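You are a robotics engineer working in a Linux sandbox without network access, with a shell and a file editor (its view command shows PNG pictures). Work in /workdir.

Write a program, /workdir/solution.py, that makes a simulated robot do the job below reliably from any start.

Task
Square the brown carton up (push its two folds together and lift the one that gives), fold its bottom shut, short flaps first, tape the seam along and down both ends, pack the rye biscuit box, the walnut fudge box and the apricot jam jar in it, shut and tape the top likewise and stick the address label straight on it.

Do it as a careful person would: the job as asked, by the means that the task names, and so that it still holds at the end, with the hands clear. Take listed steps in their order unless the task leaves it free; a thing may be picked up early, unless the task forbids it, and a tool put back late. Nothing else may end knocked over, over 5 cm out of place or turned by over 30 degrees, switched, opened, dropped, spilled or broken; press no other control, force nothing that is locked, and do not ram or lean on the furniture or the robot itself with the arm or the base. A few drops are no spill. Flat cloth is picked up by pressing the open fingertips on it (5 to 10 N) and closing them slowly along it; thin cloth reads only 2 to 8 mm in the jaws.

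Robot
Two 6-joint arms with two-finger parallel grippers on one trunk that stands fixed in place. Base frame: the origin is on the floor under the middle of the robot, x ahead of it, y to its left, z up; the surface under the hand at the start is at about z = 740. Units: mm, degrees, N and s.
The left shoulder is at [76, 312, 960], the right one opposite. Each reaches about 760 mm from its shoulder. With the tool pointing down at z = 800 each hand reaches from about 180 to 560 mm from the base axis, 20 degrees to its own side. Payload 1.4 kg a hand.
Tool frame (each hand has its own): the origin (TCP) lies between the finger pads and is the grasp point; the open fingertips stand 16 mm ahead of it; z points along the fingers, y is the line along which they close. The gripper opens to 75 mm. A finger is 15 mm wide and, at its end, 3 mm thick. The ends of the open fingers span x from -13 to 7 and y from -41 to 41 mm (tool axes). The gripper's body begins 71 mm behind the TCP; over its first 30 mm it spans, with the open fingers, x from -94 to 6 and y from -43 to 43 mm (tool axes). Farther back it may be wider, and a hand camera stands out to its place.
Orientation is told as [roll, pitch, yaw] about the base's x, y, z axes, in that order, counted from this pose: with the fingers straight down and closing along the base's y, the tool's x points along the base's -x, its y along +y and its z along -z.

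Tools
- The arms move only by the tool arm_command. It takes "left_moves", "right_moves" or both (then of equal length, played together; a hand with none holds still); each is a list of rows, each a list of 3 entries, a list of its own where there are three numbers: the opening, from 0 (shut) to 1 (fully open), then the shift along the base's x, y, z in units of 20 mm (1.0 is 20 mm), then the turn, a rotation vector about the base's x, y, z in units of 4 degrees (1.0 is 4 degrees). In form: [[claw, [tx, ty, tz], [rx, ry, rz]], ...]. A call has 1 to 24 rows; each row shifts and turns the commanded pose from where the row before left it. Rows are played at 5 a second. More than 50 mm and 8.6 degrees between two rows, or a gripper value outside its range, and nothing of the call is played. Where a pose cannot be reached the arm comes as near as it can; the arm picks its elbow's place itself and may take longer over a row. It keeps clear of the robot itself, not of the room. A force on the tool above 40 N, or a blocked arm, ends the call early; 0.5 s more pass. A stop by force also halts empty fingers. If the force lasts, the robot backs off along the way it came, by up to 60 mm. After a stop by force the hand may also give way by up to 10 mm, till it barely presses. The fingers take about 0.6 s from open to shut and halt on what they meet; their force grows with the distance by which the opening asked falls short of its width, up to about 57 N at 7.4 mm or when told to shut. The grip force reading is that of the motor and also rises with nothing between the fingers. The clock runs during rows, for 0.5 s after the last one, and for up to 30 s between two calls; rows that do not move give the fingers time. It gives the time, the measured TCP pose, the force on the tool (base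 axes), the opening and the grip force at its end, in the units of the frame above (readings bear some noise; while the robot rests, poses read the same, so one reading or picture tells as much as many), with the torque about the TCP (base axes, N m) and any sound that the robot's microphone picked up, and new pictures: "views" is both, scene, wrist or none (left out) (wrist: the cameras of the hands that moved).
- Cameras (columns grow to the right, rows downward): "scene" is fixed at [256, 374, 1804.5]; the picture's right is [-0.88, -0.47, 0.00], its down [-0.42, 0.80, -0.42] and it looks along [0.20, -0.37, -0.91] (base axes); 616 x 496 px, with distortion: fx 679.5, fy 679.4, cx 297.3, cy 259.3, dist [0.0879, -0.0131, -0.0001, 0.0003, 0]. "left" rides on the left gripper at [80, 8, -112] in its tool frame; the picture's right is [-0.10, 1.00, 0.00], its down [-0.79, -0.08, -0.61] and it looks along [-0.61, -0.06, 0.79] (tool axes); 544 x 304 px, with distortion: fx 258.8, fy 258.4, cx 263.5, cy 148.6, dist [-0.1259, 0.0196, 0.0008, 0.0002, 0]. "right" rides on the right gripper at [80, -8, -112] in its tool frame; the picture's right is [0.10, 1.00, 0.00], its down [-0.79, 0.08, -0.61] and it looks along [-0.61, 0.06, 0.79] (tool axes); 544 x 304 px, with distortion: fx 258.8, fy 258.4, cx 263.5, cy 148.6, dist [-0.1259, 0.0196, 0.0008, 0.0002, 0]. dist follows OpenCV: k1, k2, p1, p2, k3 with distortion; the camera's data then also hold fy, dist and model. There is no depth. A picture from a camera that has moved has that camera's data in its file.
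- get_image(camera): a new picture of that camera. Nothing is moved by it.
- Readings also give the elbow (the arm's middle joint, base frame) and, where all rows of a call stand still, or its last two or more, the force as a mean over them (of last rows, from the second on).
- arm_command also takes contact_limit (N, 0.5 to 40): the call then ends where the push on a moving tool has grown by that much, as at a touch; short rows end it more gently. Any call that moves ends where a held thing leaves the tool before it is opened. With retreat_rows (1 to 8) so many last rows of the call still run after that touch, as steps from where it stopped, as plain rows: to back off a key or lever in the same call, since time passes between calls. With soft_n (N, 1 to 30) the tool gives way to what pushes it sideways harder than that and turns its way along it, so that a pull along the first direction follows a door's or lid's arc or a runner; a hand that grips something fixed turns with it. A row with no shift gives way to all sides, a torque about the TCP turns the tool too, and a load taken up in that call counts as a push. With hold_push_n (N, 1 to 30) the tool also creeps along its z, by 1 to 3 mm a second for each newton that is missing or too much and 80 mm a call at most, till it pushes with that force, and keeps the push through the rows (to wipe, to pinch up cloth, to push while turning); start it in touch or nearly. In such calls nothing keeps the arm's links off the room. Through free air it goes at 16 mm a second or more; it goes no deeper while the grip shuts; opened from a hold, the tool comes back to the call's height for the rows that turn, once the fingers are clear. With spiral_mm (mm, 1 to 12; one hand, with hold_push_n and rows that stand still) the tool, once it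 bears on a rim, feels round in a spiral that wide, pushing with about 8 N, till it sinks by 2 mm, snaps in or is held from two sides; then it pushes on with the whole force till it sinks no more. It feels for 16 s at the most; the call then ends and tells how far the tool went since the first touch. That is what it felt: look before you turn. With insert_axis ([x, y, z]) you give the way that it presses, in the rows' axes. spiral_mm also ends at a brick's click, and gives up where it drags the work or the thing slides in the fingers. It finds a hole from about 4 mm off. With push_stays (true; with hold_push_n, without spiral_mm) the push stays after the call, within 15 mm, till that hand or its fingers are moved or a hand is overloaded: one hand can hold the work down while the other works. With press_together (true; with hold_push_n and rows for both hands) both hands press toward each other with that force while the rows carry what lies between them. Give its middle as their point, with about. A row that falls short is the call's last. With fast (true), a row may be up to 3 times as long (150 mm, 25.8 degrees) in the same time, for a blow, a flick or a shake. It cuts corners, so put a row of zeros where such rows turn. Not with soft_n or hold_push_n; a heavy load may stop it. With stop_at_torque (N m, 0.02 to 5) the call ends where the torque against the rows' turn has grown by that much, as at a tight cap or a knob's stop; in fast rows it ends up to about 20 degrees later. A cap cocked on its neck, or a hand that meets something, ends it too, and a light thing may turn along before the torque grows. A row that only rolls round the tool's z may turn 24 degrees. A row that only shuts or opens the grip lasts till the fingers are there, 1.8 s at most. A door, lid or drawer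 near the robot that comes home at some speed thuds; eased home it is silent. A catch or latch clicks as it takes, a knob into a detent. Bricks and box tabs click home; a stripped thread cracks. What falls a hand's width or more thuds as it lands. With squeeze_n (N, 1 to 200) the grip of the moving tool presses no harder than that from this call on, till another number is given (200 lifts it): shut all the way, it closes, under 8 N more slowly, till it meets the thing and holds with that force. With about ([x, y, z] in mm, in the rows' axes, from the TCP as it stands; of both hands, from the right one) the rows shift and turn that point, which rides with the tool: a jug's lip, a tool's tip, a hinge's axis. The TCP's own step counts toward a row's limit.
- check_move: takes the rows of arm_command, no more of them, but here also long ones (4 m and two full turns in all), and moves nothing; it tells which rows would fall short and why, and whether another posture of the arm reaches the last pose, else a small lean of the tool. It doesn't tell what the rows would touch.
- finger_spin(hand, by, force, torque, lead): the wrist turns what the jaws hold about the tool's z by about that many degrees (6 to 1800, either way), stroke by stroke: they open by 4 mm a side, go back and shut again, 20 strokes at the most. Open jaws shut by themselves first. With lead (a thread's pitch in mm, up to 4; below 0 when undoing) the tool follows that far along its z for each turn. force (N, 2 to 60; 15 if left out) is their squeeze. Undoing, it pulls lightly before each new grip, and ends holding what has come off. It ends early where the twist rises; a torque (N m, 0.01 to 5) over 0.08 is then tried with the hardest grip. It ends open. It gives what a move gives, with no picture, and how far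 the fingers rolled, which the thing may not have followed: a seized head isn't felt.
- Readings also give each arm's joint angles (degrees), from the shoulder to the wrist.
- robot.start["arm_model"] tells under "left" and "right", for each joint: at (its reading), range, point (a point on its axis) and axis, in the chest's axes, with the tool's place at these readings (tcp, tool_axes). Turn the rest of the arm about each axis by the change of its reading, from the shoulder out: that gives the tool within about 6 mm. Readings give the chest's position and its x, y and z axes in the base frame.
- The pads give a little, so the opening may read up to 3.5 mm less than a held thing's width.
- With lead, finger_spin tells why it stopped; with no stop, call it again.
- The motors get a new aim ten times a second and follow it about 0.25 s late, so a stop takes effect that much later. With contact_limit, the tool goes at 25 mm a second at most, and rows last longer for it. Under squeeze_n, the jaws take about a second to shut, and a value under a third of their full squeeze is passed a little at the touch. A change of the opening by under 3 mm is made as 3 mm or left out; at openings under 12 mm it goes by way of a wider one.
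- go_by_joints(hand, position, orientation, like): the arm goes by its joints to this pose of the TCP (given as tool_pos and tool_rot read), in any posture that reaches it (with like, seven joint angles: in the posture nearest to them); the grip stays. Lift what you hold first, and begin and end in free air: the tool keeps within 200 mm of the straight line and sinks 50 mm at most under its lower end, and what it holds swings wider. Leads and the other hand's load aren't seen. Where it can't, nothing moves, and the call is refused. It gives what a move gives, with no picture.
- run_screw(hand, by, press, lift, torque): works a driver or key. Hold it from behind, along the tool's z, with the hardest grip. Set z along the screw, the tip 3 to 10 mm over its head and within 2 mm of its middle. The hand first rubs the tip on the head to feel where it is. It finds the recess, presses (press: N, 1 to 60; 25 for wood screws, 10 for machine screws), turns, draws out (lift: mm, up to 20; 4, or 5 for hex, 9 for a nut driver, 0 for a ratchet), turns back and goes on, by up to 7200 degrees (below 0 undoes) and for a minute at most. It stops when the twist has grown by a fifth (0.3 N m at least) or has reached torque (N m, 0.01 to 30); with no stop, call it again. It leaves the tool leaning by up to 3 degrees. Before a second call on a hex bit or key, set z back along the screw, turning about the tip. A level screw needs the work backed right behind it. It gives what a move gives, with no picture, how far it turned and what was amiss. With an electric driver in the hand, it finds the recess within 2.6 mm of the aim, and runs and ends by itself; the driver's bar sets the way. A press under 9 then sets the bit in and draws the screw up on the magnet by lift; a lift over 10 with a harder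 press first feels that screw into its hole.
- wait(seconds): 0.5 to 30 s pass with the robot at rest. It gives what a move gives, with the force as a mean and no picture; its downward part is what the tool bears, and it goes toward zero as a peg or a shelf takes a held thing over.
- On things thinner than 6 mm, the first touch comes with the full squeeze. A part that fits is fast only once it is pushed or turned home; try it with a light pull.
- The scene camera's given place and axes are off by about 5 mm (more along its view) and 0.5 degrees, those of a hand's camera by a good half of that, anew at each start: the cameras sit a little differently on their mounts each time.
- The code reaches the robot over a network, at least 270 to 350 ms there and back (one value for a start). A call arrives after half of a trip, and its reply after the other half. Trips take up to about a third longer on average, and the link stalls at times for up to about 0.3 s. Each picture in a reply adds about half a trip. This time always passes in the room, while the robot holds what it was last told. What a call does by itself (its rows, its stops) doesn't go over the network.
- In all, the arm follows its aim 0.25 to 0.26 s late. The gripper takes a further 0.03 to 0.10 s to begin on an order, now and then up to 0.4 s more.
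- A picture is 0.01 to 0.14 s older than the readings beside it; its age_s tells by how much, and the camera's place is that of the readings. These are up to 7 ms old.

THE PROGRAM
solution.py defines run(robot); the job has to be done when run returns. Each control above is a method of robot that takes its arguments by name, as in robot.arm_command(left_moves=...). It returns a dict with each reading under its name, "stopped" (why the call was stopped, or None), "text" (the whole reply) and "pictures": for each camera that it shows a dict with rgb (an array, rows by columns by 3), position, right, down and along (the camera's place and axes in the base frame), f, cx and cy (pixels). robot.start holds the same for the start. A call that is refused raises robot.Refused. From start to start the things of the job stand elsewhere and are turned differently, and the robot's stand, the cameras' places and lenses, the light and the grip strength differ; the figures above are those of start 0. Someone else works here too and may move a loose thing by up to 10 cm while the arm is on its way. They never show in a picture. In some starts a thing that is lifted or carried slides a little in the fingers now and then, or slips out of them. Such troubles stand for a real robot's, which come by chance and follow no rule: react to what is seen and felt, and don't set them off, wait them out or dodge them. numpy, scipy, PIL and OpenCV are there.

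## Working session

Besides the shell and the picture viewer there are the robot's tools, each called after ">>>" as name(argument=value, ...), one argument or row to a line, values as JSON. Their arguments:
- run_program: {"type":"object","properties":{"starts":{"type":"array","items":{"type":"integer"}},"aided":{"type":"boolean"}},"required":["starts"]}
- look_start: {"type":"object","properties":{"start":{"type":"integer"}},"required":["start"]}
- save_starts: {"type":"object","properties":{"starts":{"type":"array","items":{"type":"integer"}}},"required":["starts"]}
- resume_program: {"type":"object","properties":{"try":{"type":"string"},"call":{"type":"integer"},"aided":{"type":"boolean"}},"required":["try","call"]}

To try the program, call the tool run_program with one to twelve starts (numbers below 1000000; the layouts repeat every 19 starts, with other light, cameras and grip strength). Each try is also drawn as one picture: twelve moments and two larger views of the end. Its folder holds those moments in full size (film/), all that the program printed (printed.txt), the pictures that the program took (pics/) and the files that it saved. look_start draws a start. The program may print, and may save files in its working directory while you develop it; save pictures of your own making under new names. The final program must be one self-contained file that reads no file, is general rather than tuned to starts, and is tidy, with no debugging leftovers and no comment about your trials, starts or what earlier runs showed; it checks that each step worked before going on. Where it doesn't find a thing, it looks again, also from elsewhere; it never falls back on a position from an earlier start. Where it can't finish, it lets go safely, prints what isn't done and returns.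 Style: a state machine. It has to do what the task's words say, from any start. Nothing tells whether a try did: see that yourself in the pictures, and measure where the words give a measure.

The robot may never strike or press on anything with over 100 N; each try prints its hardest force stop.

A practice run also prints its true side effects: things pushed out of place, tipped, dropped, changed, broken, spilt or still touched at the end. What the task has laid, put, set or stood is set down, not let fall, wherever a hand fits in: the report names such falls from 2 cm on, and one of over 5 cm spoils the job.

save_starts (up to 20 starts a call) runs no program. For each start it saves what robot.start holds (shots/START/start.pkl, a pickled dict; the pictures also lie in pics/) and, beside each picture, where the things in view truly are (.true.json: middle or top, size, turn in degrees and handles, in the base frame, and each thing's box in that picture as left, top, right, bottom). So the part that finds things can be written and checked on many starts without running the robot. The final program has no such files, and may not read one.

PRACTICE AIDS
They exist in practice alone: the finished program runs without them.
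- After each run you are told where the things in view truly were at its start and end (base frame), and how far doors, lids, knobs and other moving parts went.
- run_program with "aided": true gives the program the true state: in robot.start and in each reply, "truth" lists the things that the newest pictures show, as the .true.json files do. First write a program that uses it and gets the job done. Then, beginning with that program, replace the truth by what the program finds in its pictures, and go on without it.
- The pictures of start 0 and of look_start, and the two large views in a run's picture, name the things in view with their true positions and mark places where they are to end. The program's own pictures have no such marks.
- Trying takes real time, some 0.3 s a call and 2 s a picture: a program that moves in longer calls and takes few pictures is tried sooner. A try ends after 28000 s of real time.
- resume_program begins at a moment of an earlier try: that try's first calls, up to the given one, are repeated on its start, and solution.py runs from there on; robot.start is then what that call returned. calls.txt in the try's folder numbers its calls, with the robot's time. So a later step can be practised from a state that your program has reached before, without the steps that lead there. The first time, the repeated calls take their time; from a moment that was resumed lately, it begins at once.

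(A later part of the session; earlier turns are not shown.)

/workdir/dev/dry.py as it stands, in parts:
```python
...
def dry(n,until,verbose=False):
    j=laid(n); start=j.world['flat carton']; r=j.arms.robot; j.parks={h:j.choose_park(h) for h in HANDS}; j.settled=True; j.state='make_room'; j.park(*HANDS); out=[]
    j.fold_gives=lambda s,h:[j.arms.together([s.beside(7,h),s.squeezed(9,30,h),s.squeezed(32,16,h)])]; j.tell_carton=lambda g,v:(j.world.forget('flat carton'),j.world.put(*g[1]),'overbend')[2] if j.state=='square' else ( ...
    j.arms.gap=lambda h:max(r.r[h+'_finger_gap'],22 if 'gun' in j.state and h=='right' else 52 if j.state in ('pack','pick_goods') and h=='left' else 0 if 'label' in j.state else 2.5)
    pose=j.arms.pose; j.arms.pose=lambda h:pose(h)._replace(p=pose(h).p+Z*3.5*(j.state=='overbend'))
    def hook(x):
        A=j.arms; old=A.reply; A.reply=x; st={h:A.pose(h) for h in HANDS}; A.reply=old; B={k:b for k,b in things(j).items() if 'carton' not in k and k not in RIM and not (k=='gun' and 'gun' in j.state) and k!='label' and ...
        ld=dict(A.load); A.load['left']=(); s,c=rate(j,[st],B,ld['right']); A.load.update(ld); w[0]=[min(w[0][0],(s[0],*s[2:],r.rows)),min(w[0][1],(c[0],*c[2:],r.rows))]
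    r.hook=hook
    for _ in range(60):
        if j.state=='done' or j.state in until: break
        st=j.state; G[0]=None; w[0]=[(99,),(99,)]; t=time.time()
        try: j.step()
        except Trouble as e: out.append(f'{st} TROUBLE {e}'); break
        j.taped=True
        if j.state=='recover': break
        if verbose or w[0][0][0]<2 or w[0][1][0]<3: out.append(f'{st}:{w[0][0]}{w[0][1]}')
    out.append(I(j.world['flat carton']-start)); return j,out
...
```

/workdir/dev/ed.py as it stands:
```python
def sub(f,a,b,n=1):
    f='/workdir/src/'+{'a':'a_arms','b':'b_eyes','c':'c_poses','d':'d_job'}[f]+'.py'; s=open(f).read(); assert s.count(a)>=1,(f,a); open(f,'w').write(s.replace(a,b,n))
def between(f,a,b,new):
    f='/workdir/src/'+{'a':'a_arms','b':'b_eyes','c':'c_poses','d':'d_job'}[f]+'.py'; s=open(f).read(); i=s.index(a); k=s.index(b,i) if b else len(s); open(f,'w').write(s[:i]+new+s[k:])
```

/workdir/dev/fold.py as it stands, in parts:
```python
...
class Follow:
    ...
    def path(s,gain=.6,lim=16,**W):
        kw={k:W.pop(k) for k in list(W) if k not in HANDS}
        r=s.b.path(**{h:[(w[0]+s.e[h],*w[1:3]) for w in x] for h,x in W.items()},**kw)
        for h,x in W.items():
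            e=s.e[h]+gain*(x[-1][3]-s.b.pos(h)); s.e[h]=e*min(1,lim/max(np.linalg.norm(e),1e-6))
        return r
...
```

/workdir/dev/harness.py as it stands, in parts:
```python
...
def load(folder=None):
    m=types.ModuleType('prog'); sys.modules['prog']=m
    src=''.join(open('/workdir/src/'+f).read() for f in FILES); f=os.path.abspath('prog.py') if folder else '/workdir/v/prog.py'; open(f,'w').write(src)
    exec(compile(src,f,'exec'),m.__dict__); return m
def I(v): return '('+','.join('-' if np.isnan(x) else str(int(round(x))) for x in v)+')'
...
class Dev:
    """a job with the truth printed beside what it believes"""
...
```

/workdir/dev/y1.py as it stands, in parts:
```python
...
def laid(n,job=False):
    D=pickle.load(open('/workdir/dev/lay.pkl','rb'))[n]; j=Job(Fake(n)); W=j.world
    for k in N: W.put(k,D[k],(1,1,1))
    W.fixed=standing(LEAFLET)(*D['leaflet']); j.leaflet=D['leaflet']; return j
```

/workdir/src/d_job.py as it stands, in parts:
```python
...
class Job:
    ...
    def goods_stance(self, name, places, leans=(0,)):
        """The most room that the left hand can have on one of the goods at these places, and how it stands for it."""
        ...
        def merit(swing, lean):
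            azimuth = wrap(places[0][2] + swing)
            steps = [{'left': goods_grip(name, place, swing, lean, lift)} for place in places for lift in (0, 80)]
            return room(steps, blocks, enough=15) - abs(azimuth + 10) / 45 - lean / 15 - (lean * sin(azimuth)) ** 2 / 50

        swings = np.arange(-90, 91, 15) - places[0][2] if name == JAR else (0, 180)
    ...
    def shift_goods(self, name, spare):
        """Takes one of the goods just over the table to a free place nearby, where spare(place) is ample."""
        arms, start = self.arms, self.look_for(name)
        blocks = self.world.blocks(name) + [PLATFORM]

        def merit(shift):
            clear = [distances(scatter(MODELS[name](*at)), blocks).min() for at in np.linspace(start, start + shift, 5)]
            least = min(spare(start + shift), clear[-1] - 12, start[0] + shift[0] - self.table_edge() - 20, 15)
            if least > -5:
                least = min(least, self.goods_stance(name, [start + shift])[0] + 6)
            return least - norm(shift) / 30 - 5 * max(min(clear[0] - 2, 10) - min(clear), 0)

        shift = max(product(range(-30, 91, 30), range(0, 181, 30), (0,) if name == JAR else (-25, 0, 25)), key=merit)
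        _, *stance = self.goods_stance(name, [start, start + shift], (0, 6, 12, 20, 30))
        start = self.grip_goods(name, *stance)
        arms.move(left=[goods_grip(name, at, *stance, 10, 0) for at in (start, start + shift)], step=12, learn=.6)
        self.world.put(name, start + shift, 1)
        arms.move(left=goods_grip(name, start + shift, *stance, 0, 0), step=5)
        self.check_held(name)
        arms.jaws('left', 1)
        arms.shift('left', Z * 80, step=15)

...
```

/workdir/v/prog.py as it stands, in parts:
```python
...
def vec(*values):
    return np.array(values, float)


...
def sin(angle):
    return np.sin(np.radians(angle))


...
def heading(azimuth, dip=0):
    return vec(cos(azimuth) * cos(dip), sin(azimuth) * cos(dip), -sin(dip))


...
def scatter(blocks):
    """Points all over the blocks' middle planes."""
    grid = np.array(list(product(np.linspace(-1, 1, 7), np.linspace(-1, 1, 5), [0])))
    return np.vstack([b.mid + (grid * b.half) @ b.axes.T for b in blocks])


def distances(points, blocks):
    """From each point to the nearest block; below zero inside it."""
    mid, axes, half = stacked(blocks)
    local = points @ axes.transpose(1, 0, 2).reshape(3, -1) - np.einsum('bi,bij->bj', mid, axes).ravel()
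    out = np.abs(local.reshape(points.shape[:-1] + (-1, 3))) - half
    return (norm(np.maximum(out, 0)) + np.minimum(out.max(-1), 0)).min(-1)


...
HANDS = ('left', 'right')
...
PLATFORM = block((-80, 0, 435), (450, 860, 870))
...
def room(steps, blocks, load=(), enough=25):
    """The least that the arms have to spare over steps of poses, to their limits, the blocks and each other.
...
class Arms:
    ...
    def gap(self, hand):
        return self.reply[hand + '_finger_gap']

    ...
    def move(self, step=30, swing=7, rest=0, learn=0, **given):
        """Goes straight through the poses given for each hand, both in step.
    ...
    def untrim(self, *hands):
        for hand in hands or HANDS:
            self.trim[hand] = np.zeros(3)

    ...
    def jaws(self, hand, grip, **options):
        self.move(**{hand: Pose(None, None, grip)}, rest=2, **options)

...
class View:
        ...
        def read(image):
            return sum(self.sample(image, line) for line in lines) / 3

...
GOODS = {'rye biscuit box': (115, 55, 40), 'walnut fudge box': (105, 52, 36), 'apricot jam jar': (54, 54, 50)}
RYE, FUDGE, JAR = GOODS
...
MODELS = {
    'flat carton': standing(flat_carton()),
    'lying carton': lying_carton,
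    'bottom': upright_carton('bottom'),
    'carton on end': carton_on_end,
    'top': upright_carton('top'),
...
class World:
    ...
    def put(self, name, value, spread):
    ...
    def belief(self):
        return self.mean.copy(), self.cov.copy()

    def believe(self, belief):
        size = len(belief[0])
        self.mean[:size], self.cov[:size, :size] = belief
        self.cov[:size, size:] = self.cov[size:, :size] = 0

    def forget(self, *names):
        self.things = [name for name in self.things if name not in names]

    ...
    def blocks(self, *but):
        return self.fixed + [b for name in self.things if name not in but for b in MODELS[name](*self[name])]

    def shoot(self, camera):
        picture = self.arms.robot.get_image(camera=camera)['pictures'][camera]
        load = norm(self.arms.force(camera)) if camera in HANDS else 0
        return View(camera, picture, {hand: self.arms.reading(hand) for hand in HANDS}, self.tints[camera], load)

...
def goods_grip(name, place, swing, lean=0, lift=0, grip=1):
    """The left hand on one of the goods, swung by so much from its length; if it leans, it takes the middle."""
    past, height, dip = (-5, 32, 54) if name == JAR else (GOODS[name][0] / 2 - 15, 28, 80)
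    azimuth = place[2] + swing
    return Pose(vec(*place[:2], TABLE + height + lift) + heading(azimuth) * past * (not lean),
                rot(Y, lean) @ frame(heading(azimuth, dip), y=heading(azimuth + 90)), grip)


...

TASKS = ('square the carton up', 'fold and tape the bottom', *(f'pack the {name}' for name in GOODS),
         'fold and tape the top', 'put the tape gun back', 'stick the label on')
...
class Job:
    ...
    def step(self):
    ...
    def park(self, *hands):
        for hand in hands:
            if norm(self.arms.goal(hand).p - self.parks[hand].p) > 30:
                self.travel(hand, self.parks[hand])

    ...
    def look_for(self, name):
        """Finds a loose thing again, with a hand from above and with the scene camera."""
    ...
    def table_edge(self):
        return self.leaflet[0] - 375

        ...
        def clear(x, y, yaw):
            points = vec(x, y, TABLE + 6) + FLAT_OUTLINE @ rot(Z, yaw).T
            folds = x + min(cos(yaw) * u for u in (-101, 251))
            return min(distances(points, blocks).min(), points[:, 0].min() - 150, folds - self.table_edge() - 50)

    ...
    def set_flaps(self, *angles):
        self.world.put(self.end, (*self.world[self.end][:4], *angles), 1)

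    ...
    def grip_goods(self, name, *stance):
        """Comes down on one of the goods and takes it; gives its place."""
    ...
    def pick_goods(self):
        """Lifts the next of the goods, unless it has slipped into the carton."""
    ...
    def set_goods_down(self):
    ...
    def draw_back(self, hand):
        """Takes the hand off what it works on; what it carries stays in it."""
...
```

```bash
cd /workdir/dev; timeout 100 python - <<'E'
from y8 import *
for n in range(19):
    j=laid(n); print(n,*[k[0]+I(j.world[k]) for k in GOODS], 'feeder',I(j.world['feeder']), 'gun', I(j.world['gun']), 'edge',int(j.table_edge()))
E
```

```text
0 r(474,175,-97) w(352,171,-72) a(603,167,-63) feeder (621,-355,-83) gun (463,-523,8) edge 361
1 r(361,370,61) w(221,379,-113) a(464,309,-80) feeder (419,-216,-92) gun (320,-387,-2) edge 182
2 r(450,390,-90) w(356,426,100) a(545,380,-90) feeder (565,-170,-90) gun (436,-305,0) edge 281
3 r(405,309,-98) w(267,320,-115) a(531,243,-63) feeder (495,-244,-79) gun (379,-414,8) edge 253
4 r(388,397,87) w(269,373,120) a(472,416,-69) feeder (471,-148,-90) gun (397,-347,11) edge 220
5 r(416,293,-73) w(315,315,-76) a(513,317,-59) feeder (469,-257,-82) gun (438,-441,-1) edge 189
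6 r(452,360,74) w(319,391,123) a(542,354,-88) feeder (547,-137,-96) gun (428,-324,13) edge 225
7 r(400,240,-90) w(305,212,-80) a(495,230,-90) feeder (515,-320,-90) gun (386,-455,0) edge 234
8 r(366,346,100) w(228,386,-2) a(466,367,-105) feeder (459,-219,-90) gun (413,-377,0) edge 168
9 r(463,439,-89) w(321,403,153) a(556,412,-73) feeder (556,-129,-99) gun (462,-320,9) edge 309
10 r(533,267,78) w(399,279,48) a(632,267,-95) feeder (616,-241,-77) gun (459,-447,2) edge 333
11 r(400,340,-90) w(268,397,-117) a(495,330,-90) feeder (515,-220,-90) gun (386,-355,0) edge 234
12 r(523,358,-103) w(379,365,-123) a(616,320,-95) feeder (577,-191,-116) gun (479,-383,1) edge 357
13 r(400,317,-94) w(278,333,22) a(496,276,-70) feeder (521,-252,-92) gun (375,-438,-9) edge 213
14 r(333,250,-179) w(223,294,-80) a(456,313,-113) feeder (431,-244,-87) gun (331,-429,0) edge 198
15 r(504,308,-102) w(378,300,173) a(596,356,-113) feeder (564,-204,-93) gun (539,-379,2) edge 332
16 r(380,315,-87) w(277,370,43) a(477,349,-60) feeder (478,-192,-97) gun (450,-405,11) edge 257
17 r(431,424,-55) w(281,378,2) a(532,348,-98) feeder (512,-160,-89) gun (418,-348,-13) edge 252
18 r(407,386,-98) w(280,408,-69) a(518,412,-79) feeder (478,-141,-92) gun (480,-351,-16) edge 202
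```

```bash
cd /workdir/dev; python - <<'E'
from ed import *
sub('d',"""            return room(steps, blocks, enough=15) - abs(azimuth + 10) / 45 - lean / 15 - (lean * sin(azimuth)) ** 2 / 50
""","""            awkward = abs(azimuth + 10) / 45 + abs(lean) / 15 + (lean * sin(azimuth)) ** 2 / 50
            return room(steps, blocks, enough=15) - awkward
""")
sub('d',"""        shift = max(product(range(-30, 91, 30), range(0, 181, 30), (0,) if name == JAR else (-25, 0, 25)), key=merit)
        _, *stance = self.goods_stance(name, [start, start + shift], (0, 6, 12, 20, 30))
""","""        turns = (0,) if name == JAR else (-25, 0, 25)
        shift = max(product(range(-120, 91, 30), range(-90, 181, 30), turns), key=merit)
        _, *stance = self.goods_stance(name, [start, start + shift], (0, 6, 12, 20, 30, -8, -14, -20, -27))
""")
E
cat y1.py | head -30; cat build.sh; grep -n "def fold_short" -A34 ../src/d_job.py; cat harness.py | head -70
```

```text
import sys; sys.path.insert(0,'/workdir/dev')
from harness import *; from fake import Fake
import cv2
P=load(); globals().update({k:v for k,v in P.__dict__.items() if not k.startswith('__')})
N={'flat carton':'brown carton','gun':'red tape gun','feeder':'label feeder',RYE:RYE,FUDGE:FUDGE,JAR:JAR}
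def views(n,run='088'):
    V,T=pickle.load(open(f'/workdir/runs/{run}_start{n}/views.pkl','rb'))
    return [View(c,p,{h:Pose(*x) for h,x in r.items()}) for c,p,r in V],T
def err(W,T,k):
    if k not in W.things: return 'none'
    if N[k] not in T: return W[k]
    e=W[k]-vec(*T[N[k]]['centre'][:2],T[N[k]]['yaw']); e[2]=wrap(e[2],180)*(k!=JAR); return e
if __name__=='__main__':
    rows=[]
    for n in (1,7,14,15,17):
        Vs,T=views(n); v=Vs[0]; W=World(Arms(Fake(n))); W.aim(v); print(n,v.white,v.eye)
        ims=[v.rgb]+[np.repeat((v.like(s)*255).astype(np.uint8)[...,None],3,2) for s in ('card','yellow','jar','white')]
        rows.append(np.hstack([cv2.resize(i,(370,298),interpolation=cv2.INTER_AREA) for i in ims]))
    cv2.imwrite('/workdir/v/a.png',np.vstack(rows)[...,::-1])
def draw(W,v,names,at=None,w=60,size=300):
    W.aim(v); B=[b for k in names for b in MODELS[k](*W[k])]; v.hidden+=W.blocks(*names); own,pl,n,outer=v.outline(B)
    uv=v.project(points_on(B,own,pl)) if len(own) else np.zeros((0,2)); c=v.project(np.mean([b.mid for b in B],0) if at is None else at); k=size/2/w
    im=cv2.warpAffine(v.rgb,np.array([[k,0,size/2-k*c[0]],[0,k,size/2-k*c[1]]]),(size,size),flags=cv2.INTER_CUBIC)
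    for p in uv: cv2.circle(im,tuple(int(x) for x in np.rint((p-c)*k+size/2)),1,(0,255,0),-1)
    return im
def save(ims,cols=4):
    ims=ims+[ims[0]*0]*(-len(ims)%cols); cv2.imwrite('/workdir/v/a.png',np.vstack([np.hstack(ims[i:i+cols]) for i in range(0,len(ims),cols)])[...,::-1])
def laid(n,job=False):
    D=pickle.load(open('/workdir/dev/lay.pkl','rb'))[n]; j=Job(Fake(n)); W=j.world
    for k in N: W.put(k,D[k],(1,1,1))
cd /workdir
python - <<'P'
import re
s = '\n\n\n'.join(open('src/%s.py' % f).read().strip('\n') for f in ['a_arms', 'b_eyes', 'c_poses', 'd_job'])
s += '\n\n\ndef run(robot):\n    Job(robot).run()\n'
open('v/final.py', 'w').write(re.sub(r'\n{4,}', '\n\n\n', s))
P
python -m py_compile v/final.py && wc -l v/final.py
661:    def fold_short(self):
662-        """Creases the near flap, folds the far one, lays the near one down and leaves the right hand on both."""
663-        arms = self.arms
664-        self.view_carton((8, 8, 6, 6, 3, 3, 5, 5))
665-        rim = self.rim()
666-        if norm(rim.middle[:2] - self.place[:2]) > 45 and self.tries['begun', 'fold_short'] < 6:
667-            return 'place_carton'
668-        if self.is_askew(-2.7):
669-            return 'true_up'
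670-        left, right = self.world[self.end][6:]
671-        for hand, pose in rim.folding_near(0, 24).items():
672-            self.travel(hand, pose)
673-        self.check_there(self.end, *HANDS)
674-        arms.together([rim.folding_near(0, 2)], step=6, learn=.7)
675-        for angles in ((6, 14), (24, 34), (46, 58), (76, 94)):
676-            arms.together([rim.folding_near(angle) for angle in angles], step=8, learn=.5)
677-        arms.untrim()
678-        if norm(arms.pose('left').p - rim.on_near(94).aim) > 14:
679-            raise Trouble('the near flap does not fold')
680-        arms.move(left=[rim.on_near(angle, effort=ramp(angle, 50, 95)) for angle in (75, 55, 40)]
681-                  + [rim.behind_near(16, 30), rim.behind_near(12)], step=12, learn=.7)
682-        arms.move(right=rim.on_far(0, 60, 0, 27), step=12, learn=.7)
683-        arms.together([rim.folding_far(0, 8), rim.folding_far(0, 2)], step=4, learn=.6)
684-        for angles in ((6, 14), (24, 34), (46, 58), (76, 92)):
685-            arms.together([rim.folding_far(angle) for angle in angles], step=8, learn=.3)
686-        arms.untrim()
687-        arms.move(left=[rim.behind_near(12), rim.behind_near(12, 35), rim.on_creased(45, 6)],
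688-                  right=rim.folding_far(92)['right'], step=12, learn=.7)
689-        arms.move(left=[rim.on_creased(angle) for angle in (55, 70, 85, 94)], step=8)
690-        arms.move(right=[rim.on_far(90, 63, -32, 0, grip) for grip in (.6, .7, .8, .9, 1)], step=6, learn=.6)
691-        arms.move(right=[rim.fork(-4, 12, 6), rim.fork(-8, 0, 10)], step=6)
692-        arms.move(left=rim.on_creased(80, 30), step=8)
693-        self.set_flaps(95, 95, left, right)
694-        return 'fold_long'
695-
"""development only: runs src/* with truth logging, a watchdog and saved states"""
import sys,os,signal,pickle,time,types,json,traceback,glob,numpy as np
np.set_printoptions(precision=1,suppress=True,linewidth=220)
FILES=('a_arms.py','b_eyes.py','c_poses.py','d_job.py')
def load(folder=None):
    m=types.ModuleType('prog'); sys.modules['prog']=m
    src=''.join(open('/workdir/src/'+f).read() for f in FILES); f=os.path.abspath('prog.py') if folder else '/workdir/v/prog.py'; open(f,'w').write(src)
    exec(compile(src,f,'exec'),m.__dict__); return m
def I(v): return '('+','.join('-' if np.isnan(x) else str(int(round(x))) for x in v)+')'
class Spy:
    def __init__(s,r): s.r=r; s.start=r.start; s.Refused=r.Refused; s.n=0; s.T={}; s.fresh=set(); s.last=r.start; s.log=[]; s.take(r.start)
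    def take(s,x):
        if 'left_tool_pos' in x: s.last=x
        if x.get('truth'):
            for t in x['truth']: s.T[t['name'].replace('brown carton ','')]=t
            s.fresh={t['name'].replace('brown carton ','') for t in x['truth']}
        return x
    def __getattr__(s,k):
        f=getattr(s.r,k)
        def g(**kw):
            if s.n>3000: raise SystemExit
            x=f(**kw); s.n+=1
            odd=[l for l in x['text'].split('\n') if l and not l.startswith(('time_s','left_','right_','chest','stops so far')) and 'joints allow' not in l and not l.startswith('heard: rip') and 'as much as was asked' not in l and not ('left the tool' in l and 'right hand' in l and kw.get('right_moves',[[1]])[-1][0]==0 and x['right_finger_gap']<10 and x['right_finger_gap']>1)]
            if k!='get_image' and odd and odd!=['heard: snap']: print(f'   [{s.n}]',[(l[:6]+l[l.index('would meet'):] if 'would meet' in l else l)[:90] for l in odd])
            return s.take(x)
        return g
def watchdog(t):
    def boom(*a): traceback.print_stack(a[1]); print('WATCHDOG'); sys.stdout.flush(); os._exit(1)
    try: signal.signal(signal.SIGVTALRM,boom); signal.setitimer(signal.ITIMER_VIRTUAL,t)
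    except Exception as e: print('no watchdog',e)
NAMES={'flat carton':'brown carton','gun':'red tape gun','feeder':'label feeder'}
def true_state(P,T,fresh,name):
    """what the world's state of that name should be"""
    nan=np.nan; now=lambda k:T[k]['now'] if k in fresh else nan
    if name in P.RIM:
        F=[f'{x} {name} flap' for x in (('left','right','back','front') if name=='bottom' else ('right','left','back','front'))]
        ang=[T[k]['now'] for k in ('left wall','right wall') if k in fresh]+[180-T[k]['now'] for k in ('back wall',) if k in fresh]
        if 'brown carton' not in fresh: return np.full(8,nan)
        c=T['brown carton']; sk=(ang[0]-90 if ang else 0)*(1 if name=='bottom' else -1); seam=(c['yaw']+180)%360 if name=='bottom' else c['yaw']%360
        m=np.array(c['centre'])+P.seam_axes(seam)@[P.sin(sk),P.cos(sk),0]*76
        return np.array([*m[:2],seam,sk if ang else nan,*map(now,F)])
    if name=='label':
        if 'address label' not in fresh: return np.full(5,nan)
        L=T['address label']; az=L['yaw']+90; return np.r_[L['centre']+P.heading(az,L['tilt'])*52.5,az,L['tilt']]
    k='brown carton' if 'carton' in name else NAMES.get(name,name)
    if k not in T: return np.full(5 if name=='lying carton' else 3,nan)
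    o=[*T[k]['centre'][:2],T[k]['yaw']]
    return np.array(o+[now('right wall'),now('back bottom flap')] if name=='lying carton' else o)
def key(x): return '%.1f_%.0f_%.0f'%(x['time_s'],x['left_tool_pos'][0],x['right_tool_pos'][1])
class Dev:
    """a job with the truth printed beside what it believes"""
    def __init__(s,robot,resume=None,cpu=1500,spy=(),loud=False):
        s.loud=loud
        watchdog(cpu); s.P=P=load('.'); s.r=r=Spy(robot); s.t0=time.time(); s.views=[]
        if robot.start['time_s']>0:
            num=lambda f:np.array([float(v) for v in f.split('_')[-3:]]); me=num(key(robot.start))
            hits=[f for f in sorted(glob.glob('/workdir/runs/*/state_*_*_*.pkl')) if (np.abs(num(f[:-4])-me)<(1.2,2.1,2.1)).all()]
            if not hits:
                for f in sorted(glob.glob('/workdir/runs/110*/state_*.pkl')):
                    if key(pickle.load(open(f,'rb'))['job'].arms.reply)==key(robot.start): hits=[f]; break
            hits.sort(key=lambda f:(f.split('/')[-2],os.path.getmtime(f)))
            d=pickle.load(open(hits[-1],'rb')); s.j=j=d['job']; r.n=d['n']; r.T=d['T']; j.arms.robot=r
            new=P.Job(types.SimpleNamespace(start=dict(robot.start,pictures={'scene':s.pack(j.scene)[1]})))
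            if 'todo' not in vars(j): j.todo=list(P.TASKS)[(0 if 'bottom' not in j.world.slots else 1 if j.end=='bottom' else 2+len(j.packed)):]
            for old,fresh in ((j,new),(j.arms,new.arms),(j.world,new.world)):
                for k,v in vars(fresh).items(): vars(old).setdefault(k,v)
        else: s.j=j=P.Job(r)
        look,shoot,observe=P.Job.look,P.World.shoot,P.World.observe; s.seen=[]
        def looked(j,name,spread,views,*a,**k):
            s.seen=[]; before=j.world[name]; ok=look(j,name,spread,views,*a,**k); t=true_state(P,r.T,s.fresh,name); e=j.world[name]-t
```

```bash
cd /workdir/dev; python - <<'E'
s=open('dry.py').read()
s=s.replace("    def hook(x):","    j.fold_short=lambda:(j.set_flaps(95,95,*j.world[j.end][6:]),'fold_long')[1]\n    def hook(x):")
s=s.replace("    r.hook=hook\n","    r.hook=hook; j.w=w; j.G=G\n")
open('dry.py','w').write(s)
open('mv.py','w').write('''from dry import *
rng=np.random.default_rng(1)
for n in eval(sys.argv[1]):
    j,o=dry(n,['pick_goods']); W=j.world; r=j.arms.robot; hook=r.hook
    print(n,j.state,*[x for x in o if 'TROUBLE' in x or x[0] in 'rwa' and x[1]=='('],*[k[0]+I(W[k]) for k in GOODS if (abs(W[k]-laid(n).world[k])>1).any()],flush=True)
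    j.park(*HANDS); b=W.belief(); todo=list(j.todo); rr=dict(r.r); ok=0; res=[]
    for name in GOODS:
        for k in range(5):
            W.believe(b); j.todo=[t for t in todo if not t.startswith('pack') or name in t]; j.tries.clear(); j.arms.load['left']=()
            for other in GOODS:
                if other==name: break
                W.forget(other)
            for _ in range(50):
                at=W[name]+vec(*(heading(rng.uniform(0,360))*rng.uniform(50,100))[:2],rng.uniform(-15,15))
                if distances(scatter(MODELS[name](*at)),W.blocks(name)+[PLATFORM]).min()>10 and at[0]>j.table_edge()+10: break
            W.put(name,at,1); j.state='pick_goods'; j.w[0]=[(99,),(99,)]; del o[:]; t=time.time()
            try:
                for _ in range(4):
                    if j.pick_goods()=='pack': break
                bad=None if j.w[0][1][0]>0 else j.w[0][1]
            except Trouble as e: bad=str(e)[-22:]
            if bad or o: res.append(f"{name[0]}{I(at)}{'->'+I(W[name])+''.join(x[x.index(')')+1:]+';' for x in o) if o else ''} {bad or ''}")
            r.hook=None; j.arms.load['left']=(); j.arms.untrim()
            try: j.park('left')
            except Trouble as e: res.append('park '+str(e))
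            r.hook=hook
    print('   ',' | '.join(res),flush=True)
''')
E
nproc; (timeout 550 python mv.py "range(0,19,2)" > /tmp/m1.txt 2>&1 & timeout 550 python mv.py "range(1,19,2)" > /tmp/m2.txt 2>&1; wait); cat /tmp/m1.txt /tmp/m2.txt | tr -d "'" | cut -c1-700
```

```text
2
0 pick_goods r(474,175,-97)0 r(474,265,-97)
    w(371,221,-61)->(401,251,-86)-20;0;  | w(387,230,-77)->(417,260,-77)-8;0;  | a(505,171,-69)->(505,201,-69)12;0;  | a(602,95,-72)->(632,125,-72)6;0; 
2 pick_goods
    
4 pick_goods w(269,373,120)6 r(388,397,87)-8 a(472,416,-69)0 r(358,517,62) w(269,433,120) a(532,416,-69)
    
6 pick_goods r(452,360,74)0 r(452,450,74)
    
8 pick_goods r(366,346,100)0 a(466,367,-105)0 r(366,466,100) a(496,397,-105)
    w(212,310,-4)->(272,310,-4)30;0; (0, l, cam, body, 2112)
10 pick_goods
    r(555,186,76)->(525,186,76)-8;0; 
12 pick_goods r(523,358,-103)0 r(523,448,-78)
    r(575,446,-68)->(545,446,-68)-8;0;  | r(602,501,-70)->(542,501,-95)-20;0; 
14 pick_goods w(223,294,-80)6 r(333,250,-179)6 a(456,313,-113)0 r(393,430,-179) w(253,384,-80) a(516,403,-113)
    
16 pick_goods
    r(418,272,-76)->(418,272,-51)6;0; 
18 pick_goods
    
1 pick_goods r(361,370,61)0 a(464,309,-80)0 r(331,400,61) a(524,369,-80)
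    w(211,436,-99)->(241,436,-99)0;0; 
3 pick_goods
    
5 pick_goods r(416,293,-73)0 a(513,317,-59)0 r(386,383,-73) a(513,347,-59)
    
7 pick_goods w(305,212,-80)0 r(400,240,-90)0 r(400,300,-90) w(275,242,-105)
    
9 pick_goods r(463,439,-89)0 r(463,499,-89)
    r(478,568,-90)->(478,568,-65)-8;0; 
11 pick_goods
    
13 pick_goods
    r(429,249,-101)->(399,249,-76)-8;0;  | w(239,282,28)->(269,282,28)30;0;  | w(223,372,36)->(253,372,61)30;0; 
15 pick_goods
    r(585,262,-110)->(555,232,-110)-8;0;  | a(681,316,-124)->(651,316,-124)-20;0; 
17 pick_goods
    
```

```bash
cd /workdir; sed -n 70,140p dev/harness.py; cat > solution.py <<'E'
import sys; sys.path.insert(0,'/workdir/dev')
from harness import *
def run(robot):
    d=Dev(robot,spy=()); j=d.j; P=d.P; r=d.r
    j.step(); j.park('right')
    def truth(name):
        t=r.T[name]; return I([*t['centre'],t['yaw'],t.get('tilt',0)])
    sg=j.grip_goods
    def gg(name,*st):
        out=sg(name,*st); print('  grip',name[:4],I(out),st,'gap',round(j.arms.gap('left'),1)); return out
    j.grip_goods=gg
    x=j.world[P.RYE][0]
    name,goal=(P.JAR,P.vec(680,330,0)) if j.world[P.JAR][0]>590 and j.world[P.RYE][1]<330 else (P.RYE,P.vec(*((605,470) if j.world[P.JAR][1]<390 else (540,560)),0))
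    start=j.look_for(name); goal[2]=start[2]
    sp,*st=j.goods_stance(name,[start,goal],(-14,-20,-27))
    print(name,I(start),'->',I(goal),sp,st)
    start=j.grip_goods(name,*st)
    j.arms.move(left=[P.goods_grip(name,at,*st,lift,0) for at,lift in ((start,10),(start,60),(goal,60),(goal,10))],step=12,learn=.6)
    j.arms.move(left=P.goods_grip(name,goal,*st,0,0),step=5); j.arms.jaws('left',1); j.arms.shift('left',P.Z*80,step=15); j.world.put(name,goal,1)
    j.todo=[f'pack the {name}']
    for _ in range(4):
        try:
            nxt=j.pick_goods(); print('pick ->',nxt,truth(name),I(j.world[name]))
            if nxt=='pack': break
        except P.Trouble as e:
            print('TROUBLE',e); j.draw_back('left')
    j.world.shoot('scene'); print('held',truth(name),j.arms.gap('left'))
    if j.arms.load['left']: j.set_goods_down()
    j.park('left')
E
```

```text
            s.seen=[]; before=j.world[name]; ok=look(j,name,spread,views,*a,**k); t=true_state(P,r.T,s.fresh,name); e=j.world[name]-t
            if len(t)==3: e[2]=P.wrap(e[2],180)*(name!=P.JAR)
            line=f' [{r.n}] look {name[:7]} {"%.2f"%ok if ok else "NO"} true{I(t)} err{I(e)} '+' '.join(s.seen[:6]); log.write(line+'\n')
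            if s.loud or (not ok and j.state not in('square','find_carton')) or ok and np.nanmax(np.r_[0,np.abs(e[:2])])>30: print(line[:100])
            s.fresh=set(); s.views.append((r.n,name,spread,before,j.world[name],t,[s.pack(v) for v in views])); return ok
        s.shots=[]
        def shot(w,c): v=shoot(w,c); s.fresh|=r.fresh; s.shots=s.shots[-5:]+[v]; return v
        def observed(w,v,names,trial=False,**k):
            o=observe(w,v,names,trial,**k)
            if not trial: s.seen.append(v.camera[0]+'%d/%d'%o[names[0]])
            return o
        play=P.Arms.play; log=open('log.txt','w')
        def played(a,tracks,**k):
            try: return play(a,tracks,**k)
            finally:
                M,o=(j.rim().axes,j.rim().middle) if j.end in j.world.things else (np.eye(3),0)
                log.write(f'{r.n} {j.state[:9]} t{a.reply["time_s"]:.0f}'+''.join(f' |{h[0]} {I((a.pose(h).p-o)@M)} e{I((a.pose(h).p-a.goal(h).p)@M)} F{I(a.force(h)@M)} g{a.gap(h):.0f}' for h in tracks)+' '+' '.join(l[7:] for l in a.reply['text'].split('\n') if l.startswith('heard')).replace('rip, ','')+(s.peek() if j.state in spy else '')+'\n'); log.flush()
        P.Arms.play=played
        lar=P.Job.look_at_roller
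        def rolled(j): s.seen=[]; w=j.world; b=(w.mean.copy(),w.cov.copy(),dict(w.slots),list(w.things),w.fixed,j.end,tuple(j.arms.pose('right'))); o=lar(j); pickle.dump((b,[s.pack(v) for v in s.shots[-2:]],s.peek()),open(f'roller_{r.n}.pkl','wb')); log.write(f' [{r.n}] slip {I(o)} {s.peek()}\n'); return o
        P.Job.look_at_roller=rolled
        share=P.View.share
        def shared(v,stuff,pts):
            o=share(v,stuff,pts)
            if len(o)<20: log.write(f' [{r.n}] share {stuff} {np.round(o*100,1)}\n'); s.views.append((r.n,'share',stuff,pts,(v.eye,v.R),None,[s.pack(v)]))
            return o
        P.View.share=shared
        s.fresh=set(); P.Job.look,P.World.shoot,P.World.observe=looked,shot,observed
    @staticmethod
    def pack(v): return (v.camera,dict(position=v.told.p,right=v.told.R[:,0],down=v.told.R[:,1],along=v.told.R[:,2],f=v.K[0,0],fy=v.K[1,1],cx=v.K[0,2],cy=v.K[1,2],dist=v.dist,rgb=v.rgb),{h:tuple(x) for h,x in v.readings.items()})
    def peek(s):
        j,P,r=s.j,s.P,s.r; r.get_image(camera='scene'); o=' ##'; T=r.T; A=j.arms
        if j.state in('stand_up','set_upright','turn_over') and 'brown carton' in r.fresh:
            k=P.Rim('bottom',*j.place); c=np.array(T['brown carton']['centre']); o=f' ## at{I((c-k.middle*(1,1,0))@k.axes)} tilt{T["brown carton"].get("tilt")} '+str({n[:12]:round(T[n]['now']) for n in r.fresh if 'now' in T[n] and abs(T[n]['now'])>4 and ('bottom' in n or j.state=='stand_up')})
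            if 'inside' in r.fresh: o+=' up'+I(((T['inside']['top']-c)@k.axes))
            return o
        if j.end not in j.world.things: return ''
        t=true_state(P,T,r.fresh,j.end); k=j.rim()
        if not np.isnan(t[0]): s.rim=P.Rim(j.end,*t[:3]); o+=' box'+I(np.r_[(s.rim.middle-k.middle)@k.axes[:,:2],t[2]-k.seam,t[3:]])
        k=getattr(s,'rim',k)
        if j.state=='turn_over' and 'inside' in r.fresh: c=np.array(T['brown carton']['centre']); u=(T['inside']['top']-c)@k.axes; o=f' ## swing {P.atan2(u[0],-u[2]):.0f} side {u[1]:.0f} at{I((c-k.middle*(1,1,0))@k.axes)}'
        if j.state in('pack','pick_goods'): o=' ##'+''.join(f' {n[0]}'+I(np.r_[(T[n]['centre']-k.middle*(1,1,0)-(0,0,740))@k.axes,P.wrap(T[n]['yaw']-k.seam,180)]) for n in P.GOODS if n in r.fresh)
        if 'label' in j.state and 'address label' in r.fresh: L=T['address label']; o+=' label'+I(np.r_[(L['centre']-k.middle)@k.axes,P.wrap(L['yaw']+90-k.seam,180),L['tilt'],np.array(L['foot_top_z'])-848])
        elif A.load['right'] and 'red tape gun' in r.fresh:
            g=T['red tape gun']; h=A.pose('right'); g0=P.gun_grip(np.zeros(3),np.eye(3)); Rg=h.R@g0.R.T; mine=h.p-Rg@g0.p; c=np.array(g['centre'])
            Rg=P.turn(np.degrees(np.cross(P.unit(Rg@[-94,-17,0]),P.unit(g['handles'][0]-c))))@Rg; ro=c+Rg@P.ROLLER
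            o+=' roller'+I((ro-k.middle)@k.axes)+' off'+I((ro-mine)@Rg)+' ax'+I(np.degrees(P.held_gun(h)[1][:,2]@k.axes)[::2])
        return o
    def keep(s):
        a=s.j.arms; reply=a.reply; a.robot=None; a.reply={k:v for k,v in reply.items() if k not in('pictures','truth')}
        try: pickle.dump(dict(job=s.j,n=s.r.n,T=s.r.T),open(f'state_{s.r.n}_{key(s.r.last)}.pkl','wb'))
        finally: a.robot=s.r; a.reply=reply
    def tell(s,tag='',name=None):
        """the true state from a new scene picture"""
        j=s.j; P=s.P; r=s.r; r.get_image(camera='scene'); name=name or [k for k in j.world.things if k in P.RIM or 'carton' in k][0]
        o=f' [{r.n}] {tag} true{I(true_state(P,r.T,r.fresh,name))}'
        if name in P.RIM:
            k=j.rim(); o+=''.join(f' {h[0]}{I((j.arms.pose(h).p-k.middle)@k.axes)}F{I(j.arms.force(h)@k.axes)}' for h in P.HANDS)
        print(o)
    def run(s,until=(),most=60,troubles=6):
        j=s.j; P=s.P; s.troubles=0; s.states=open('states.txt','w')
        try:
            for _ in range(most):
                if j.state=='done' or j.state in until or (j.state,j.end) in until: break
                st=j.state; j.step(); s.keep()
                if j.state=='recover':
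                    print('  TROUBLE',s.r.n,s.peek()); s.troubles+=1
                    if s.troubles>troubles: break
                if st=='tape' and not j.taped: print('  not whole',end=' ')
                s.states.write(f'{s.r.n} {j.state}; '); s.states.flush()
                if s.loud or j.state in('true_up','refold','set_upright','recover','square'): print(f'{s.r.n} {j.state};',end=' ')
```

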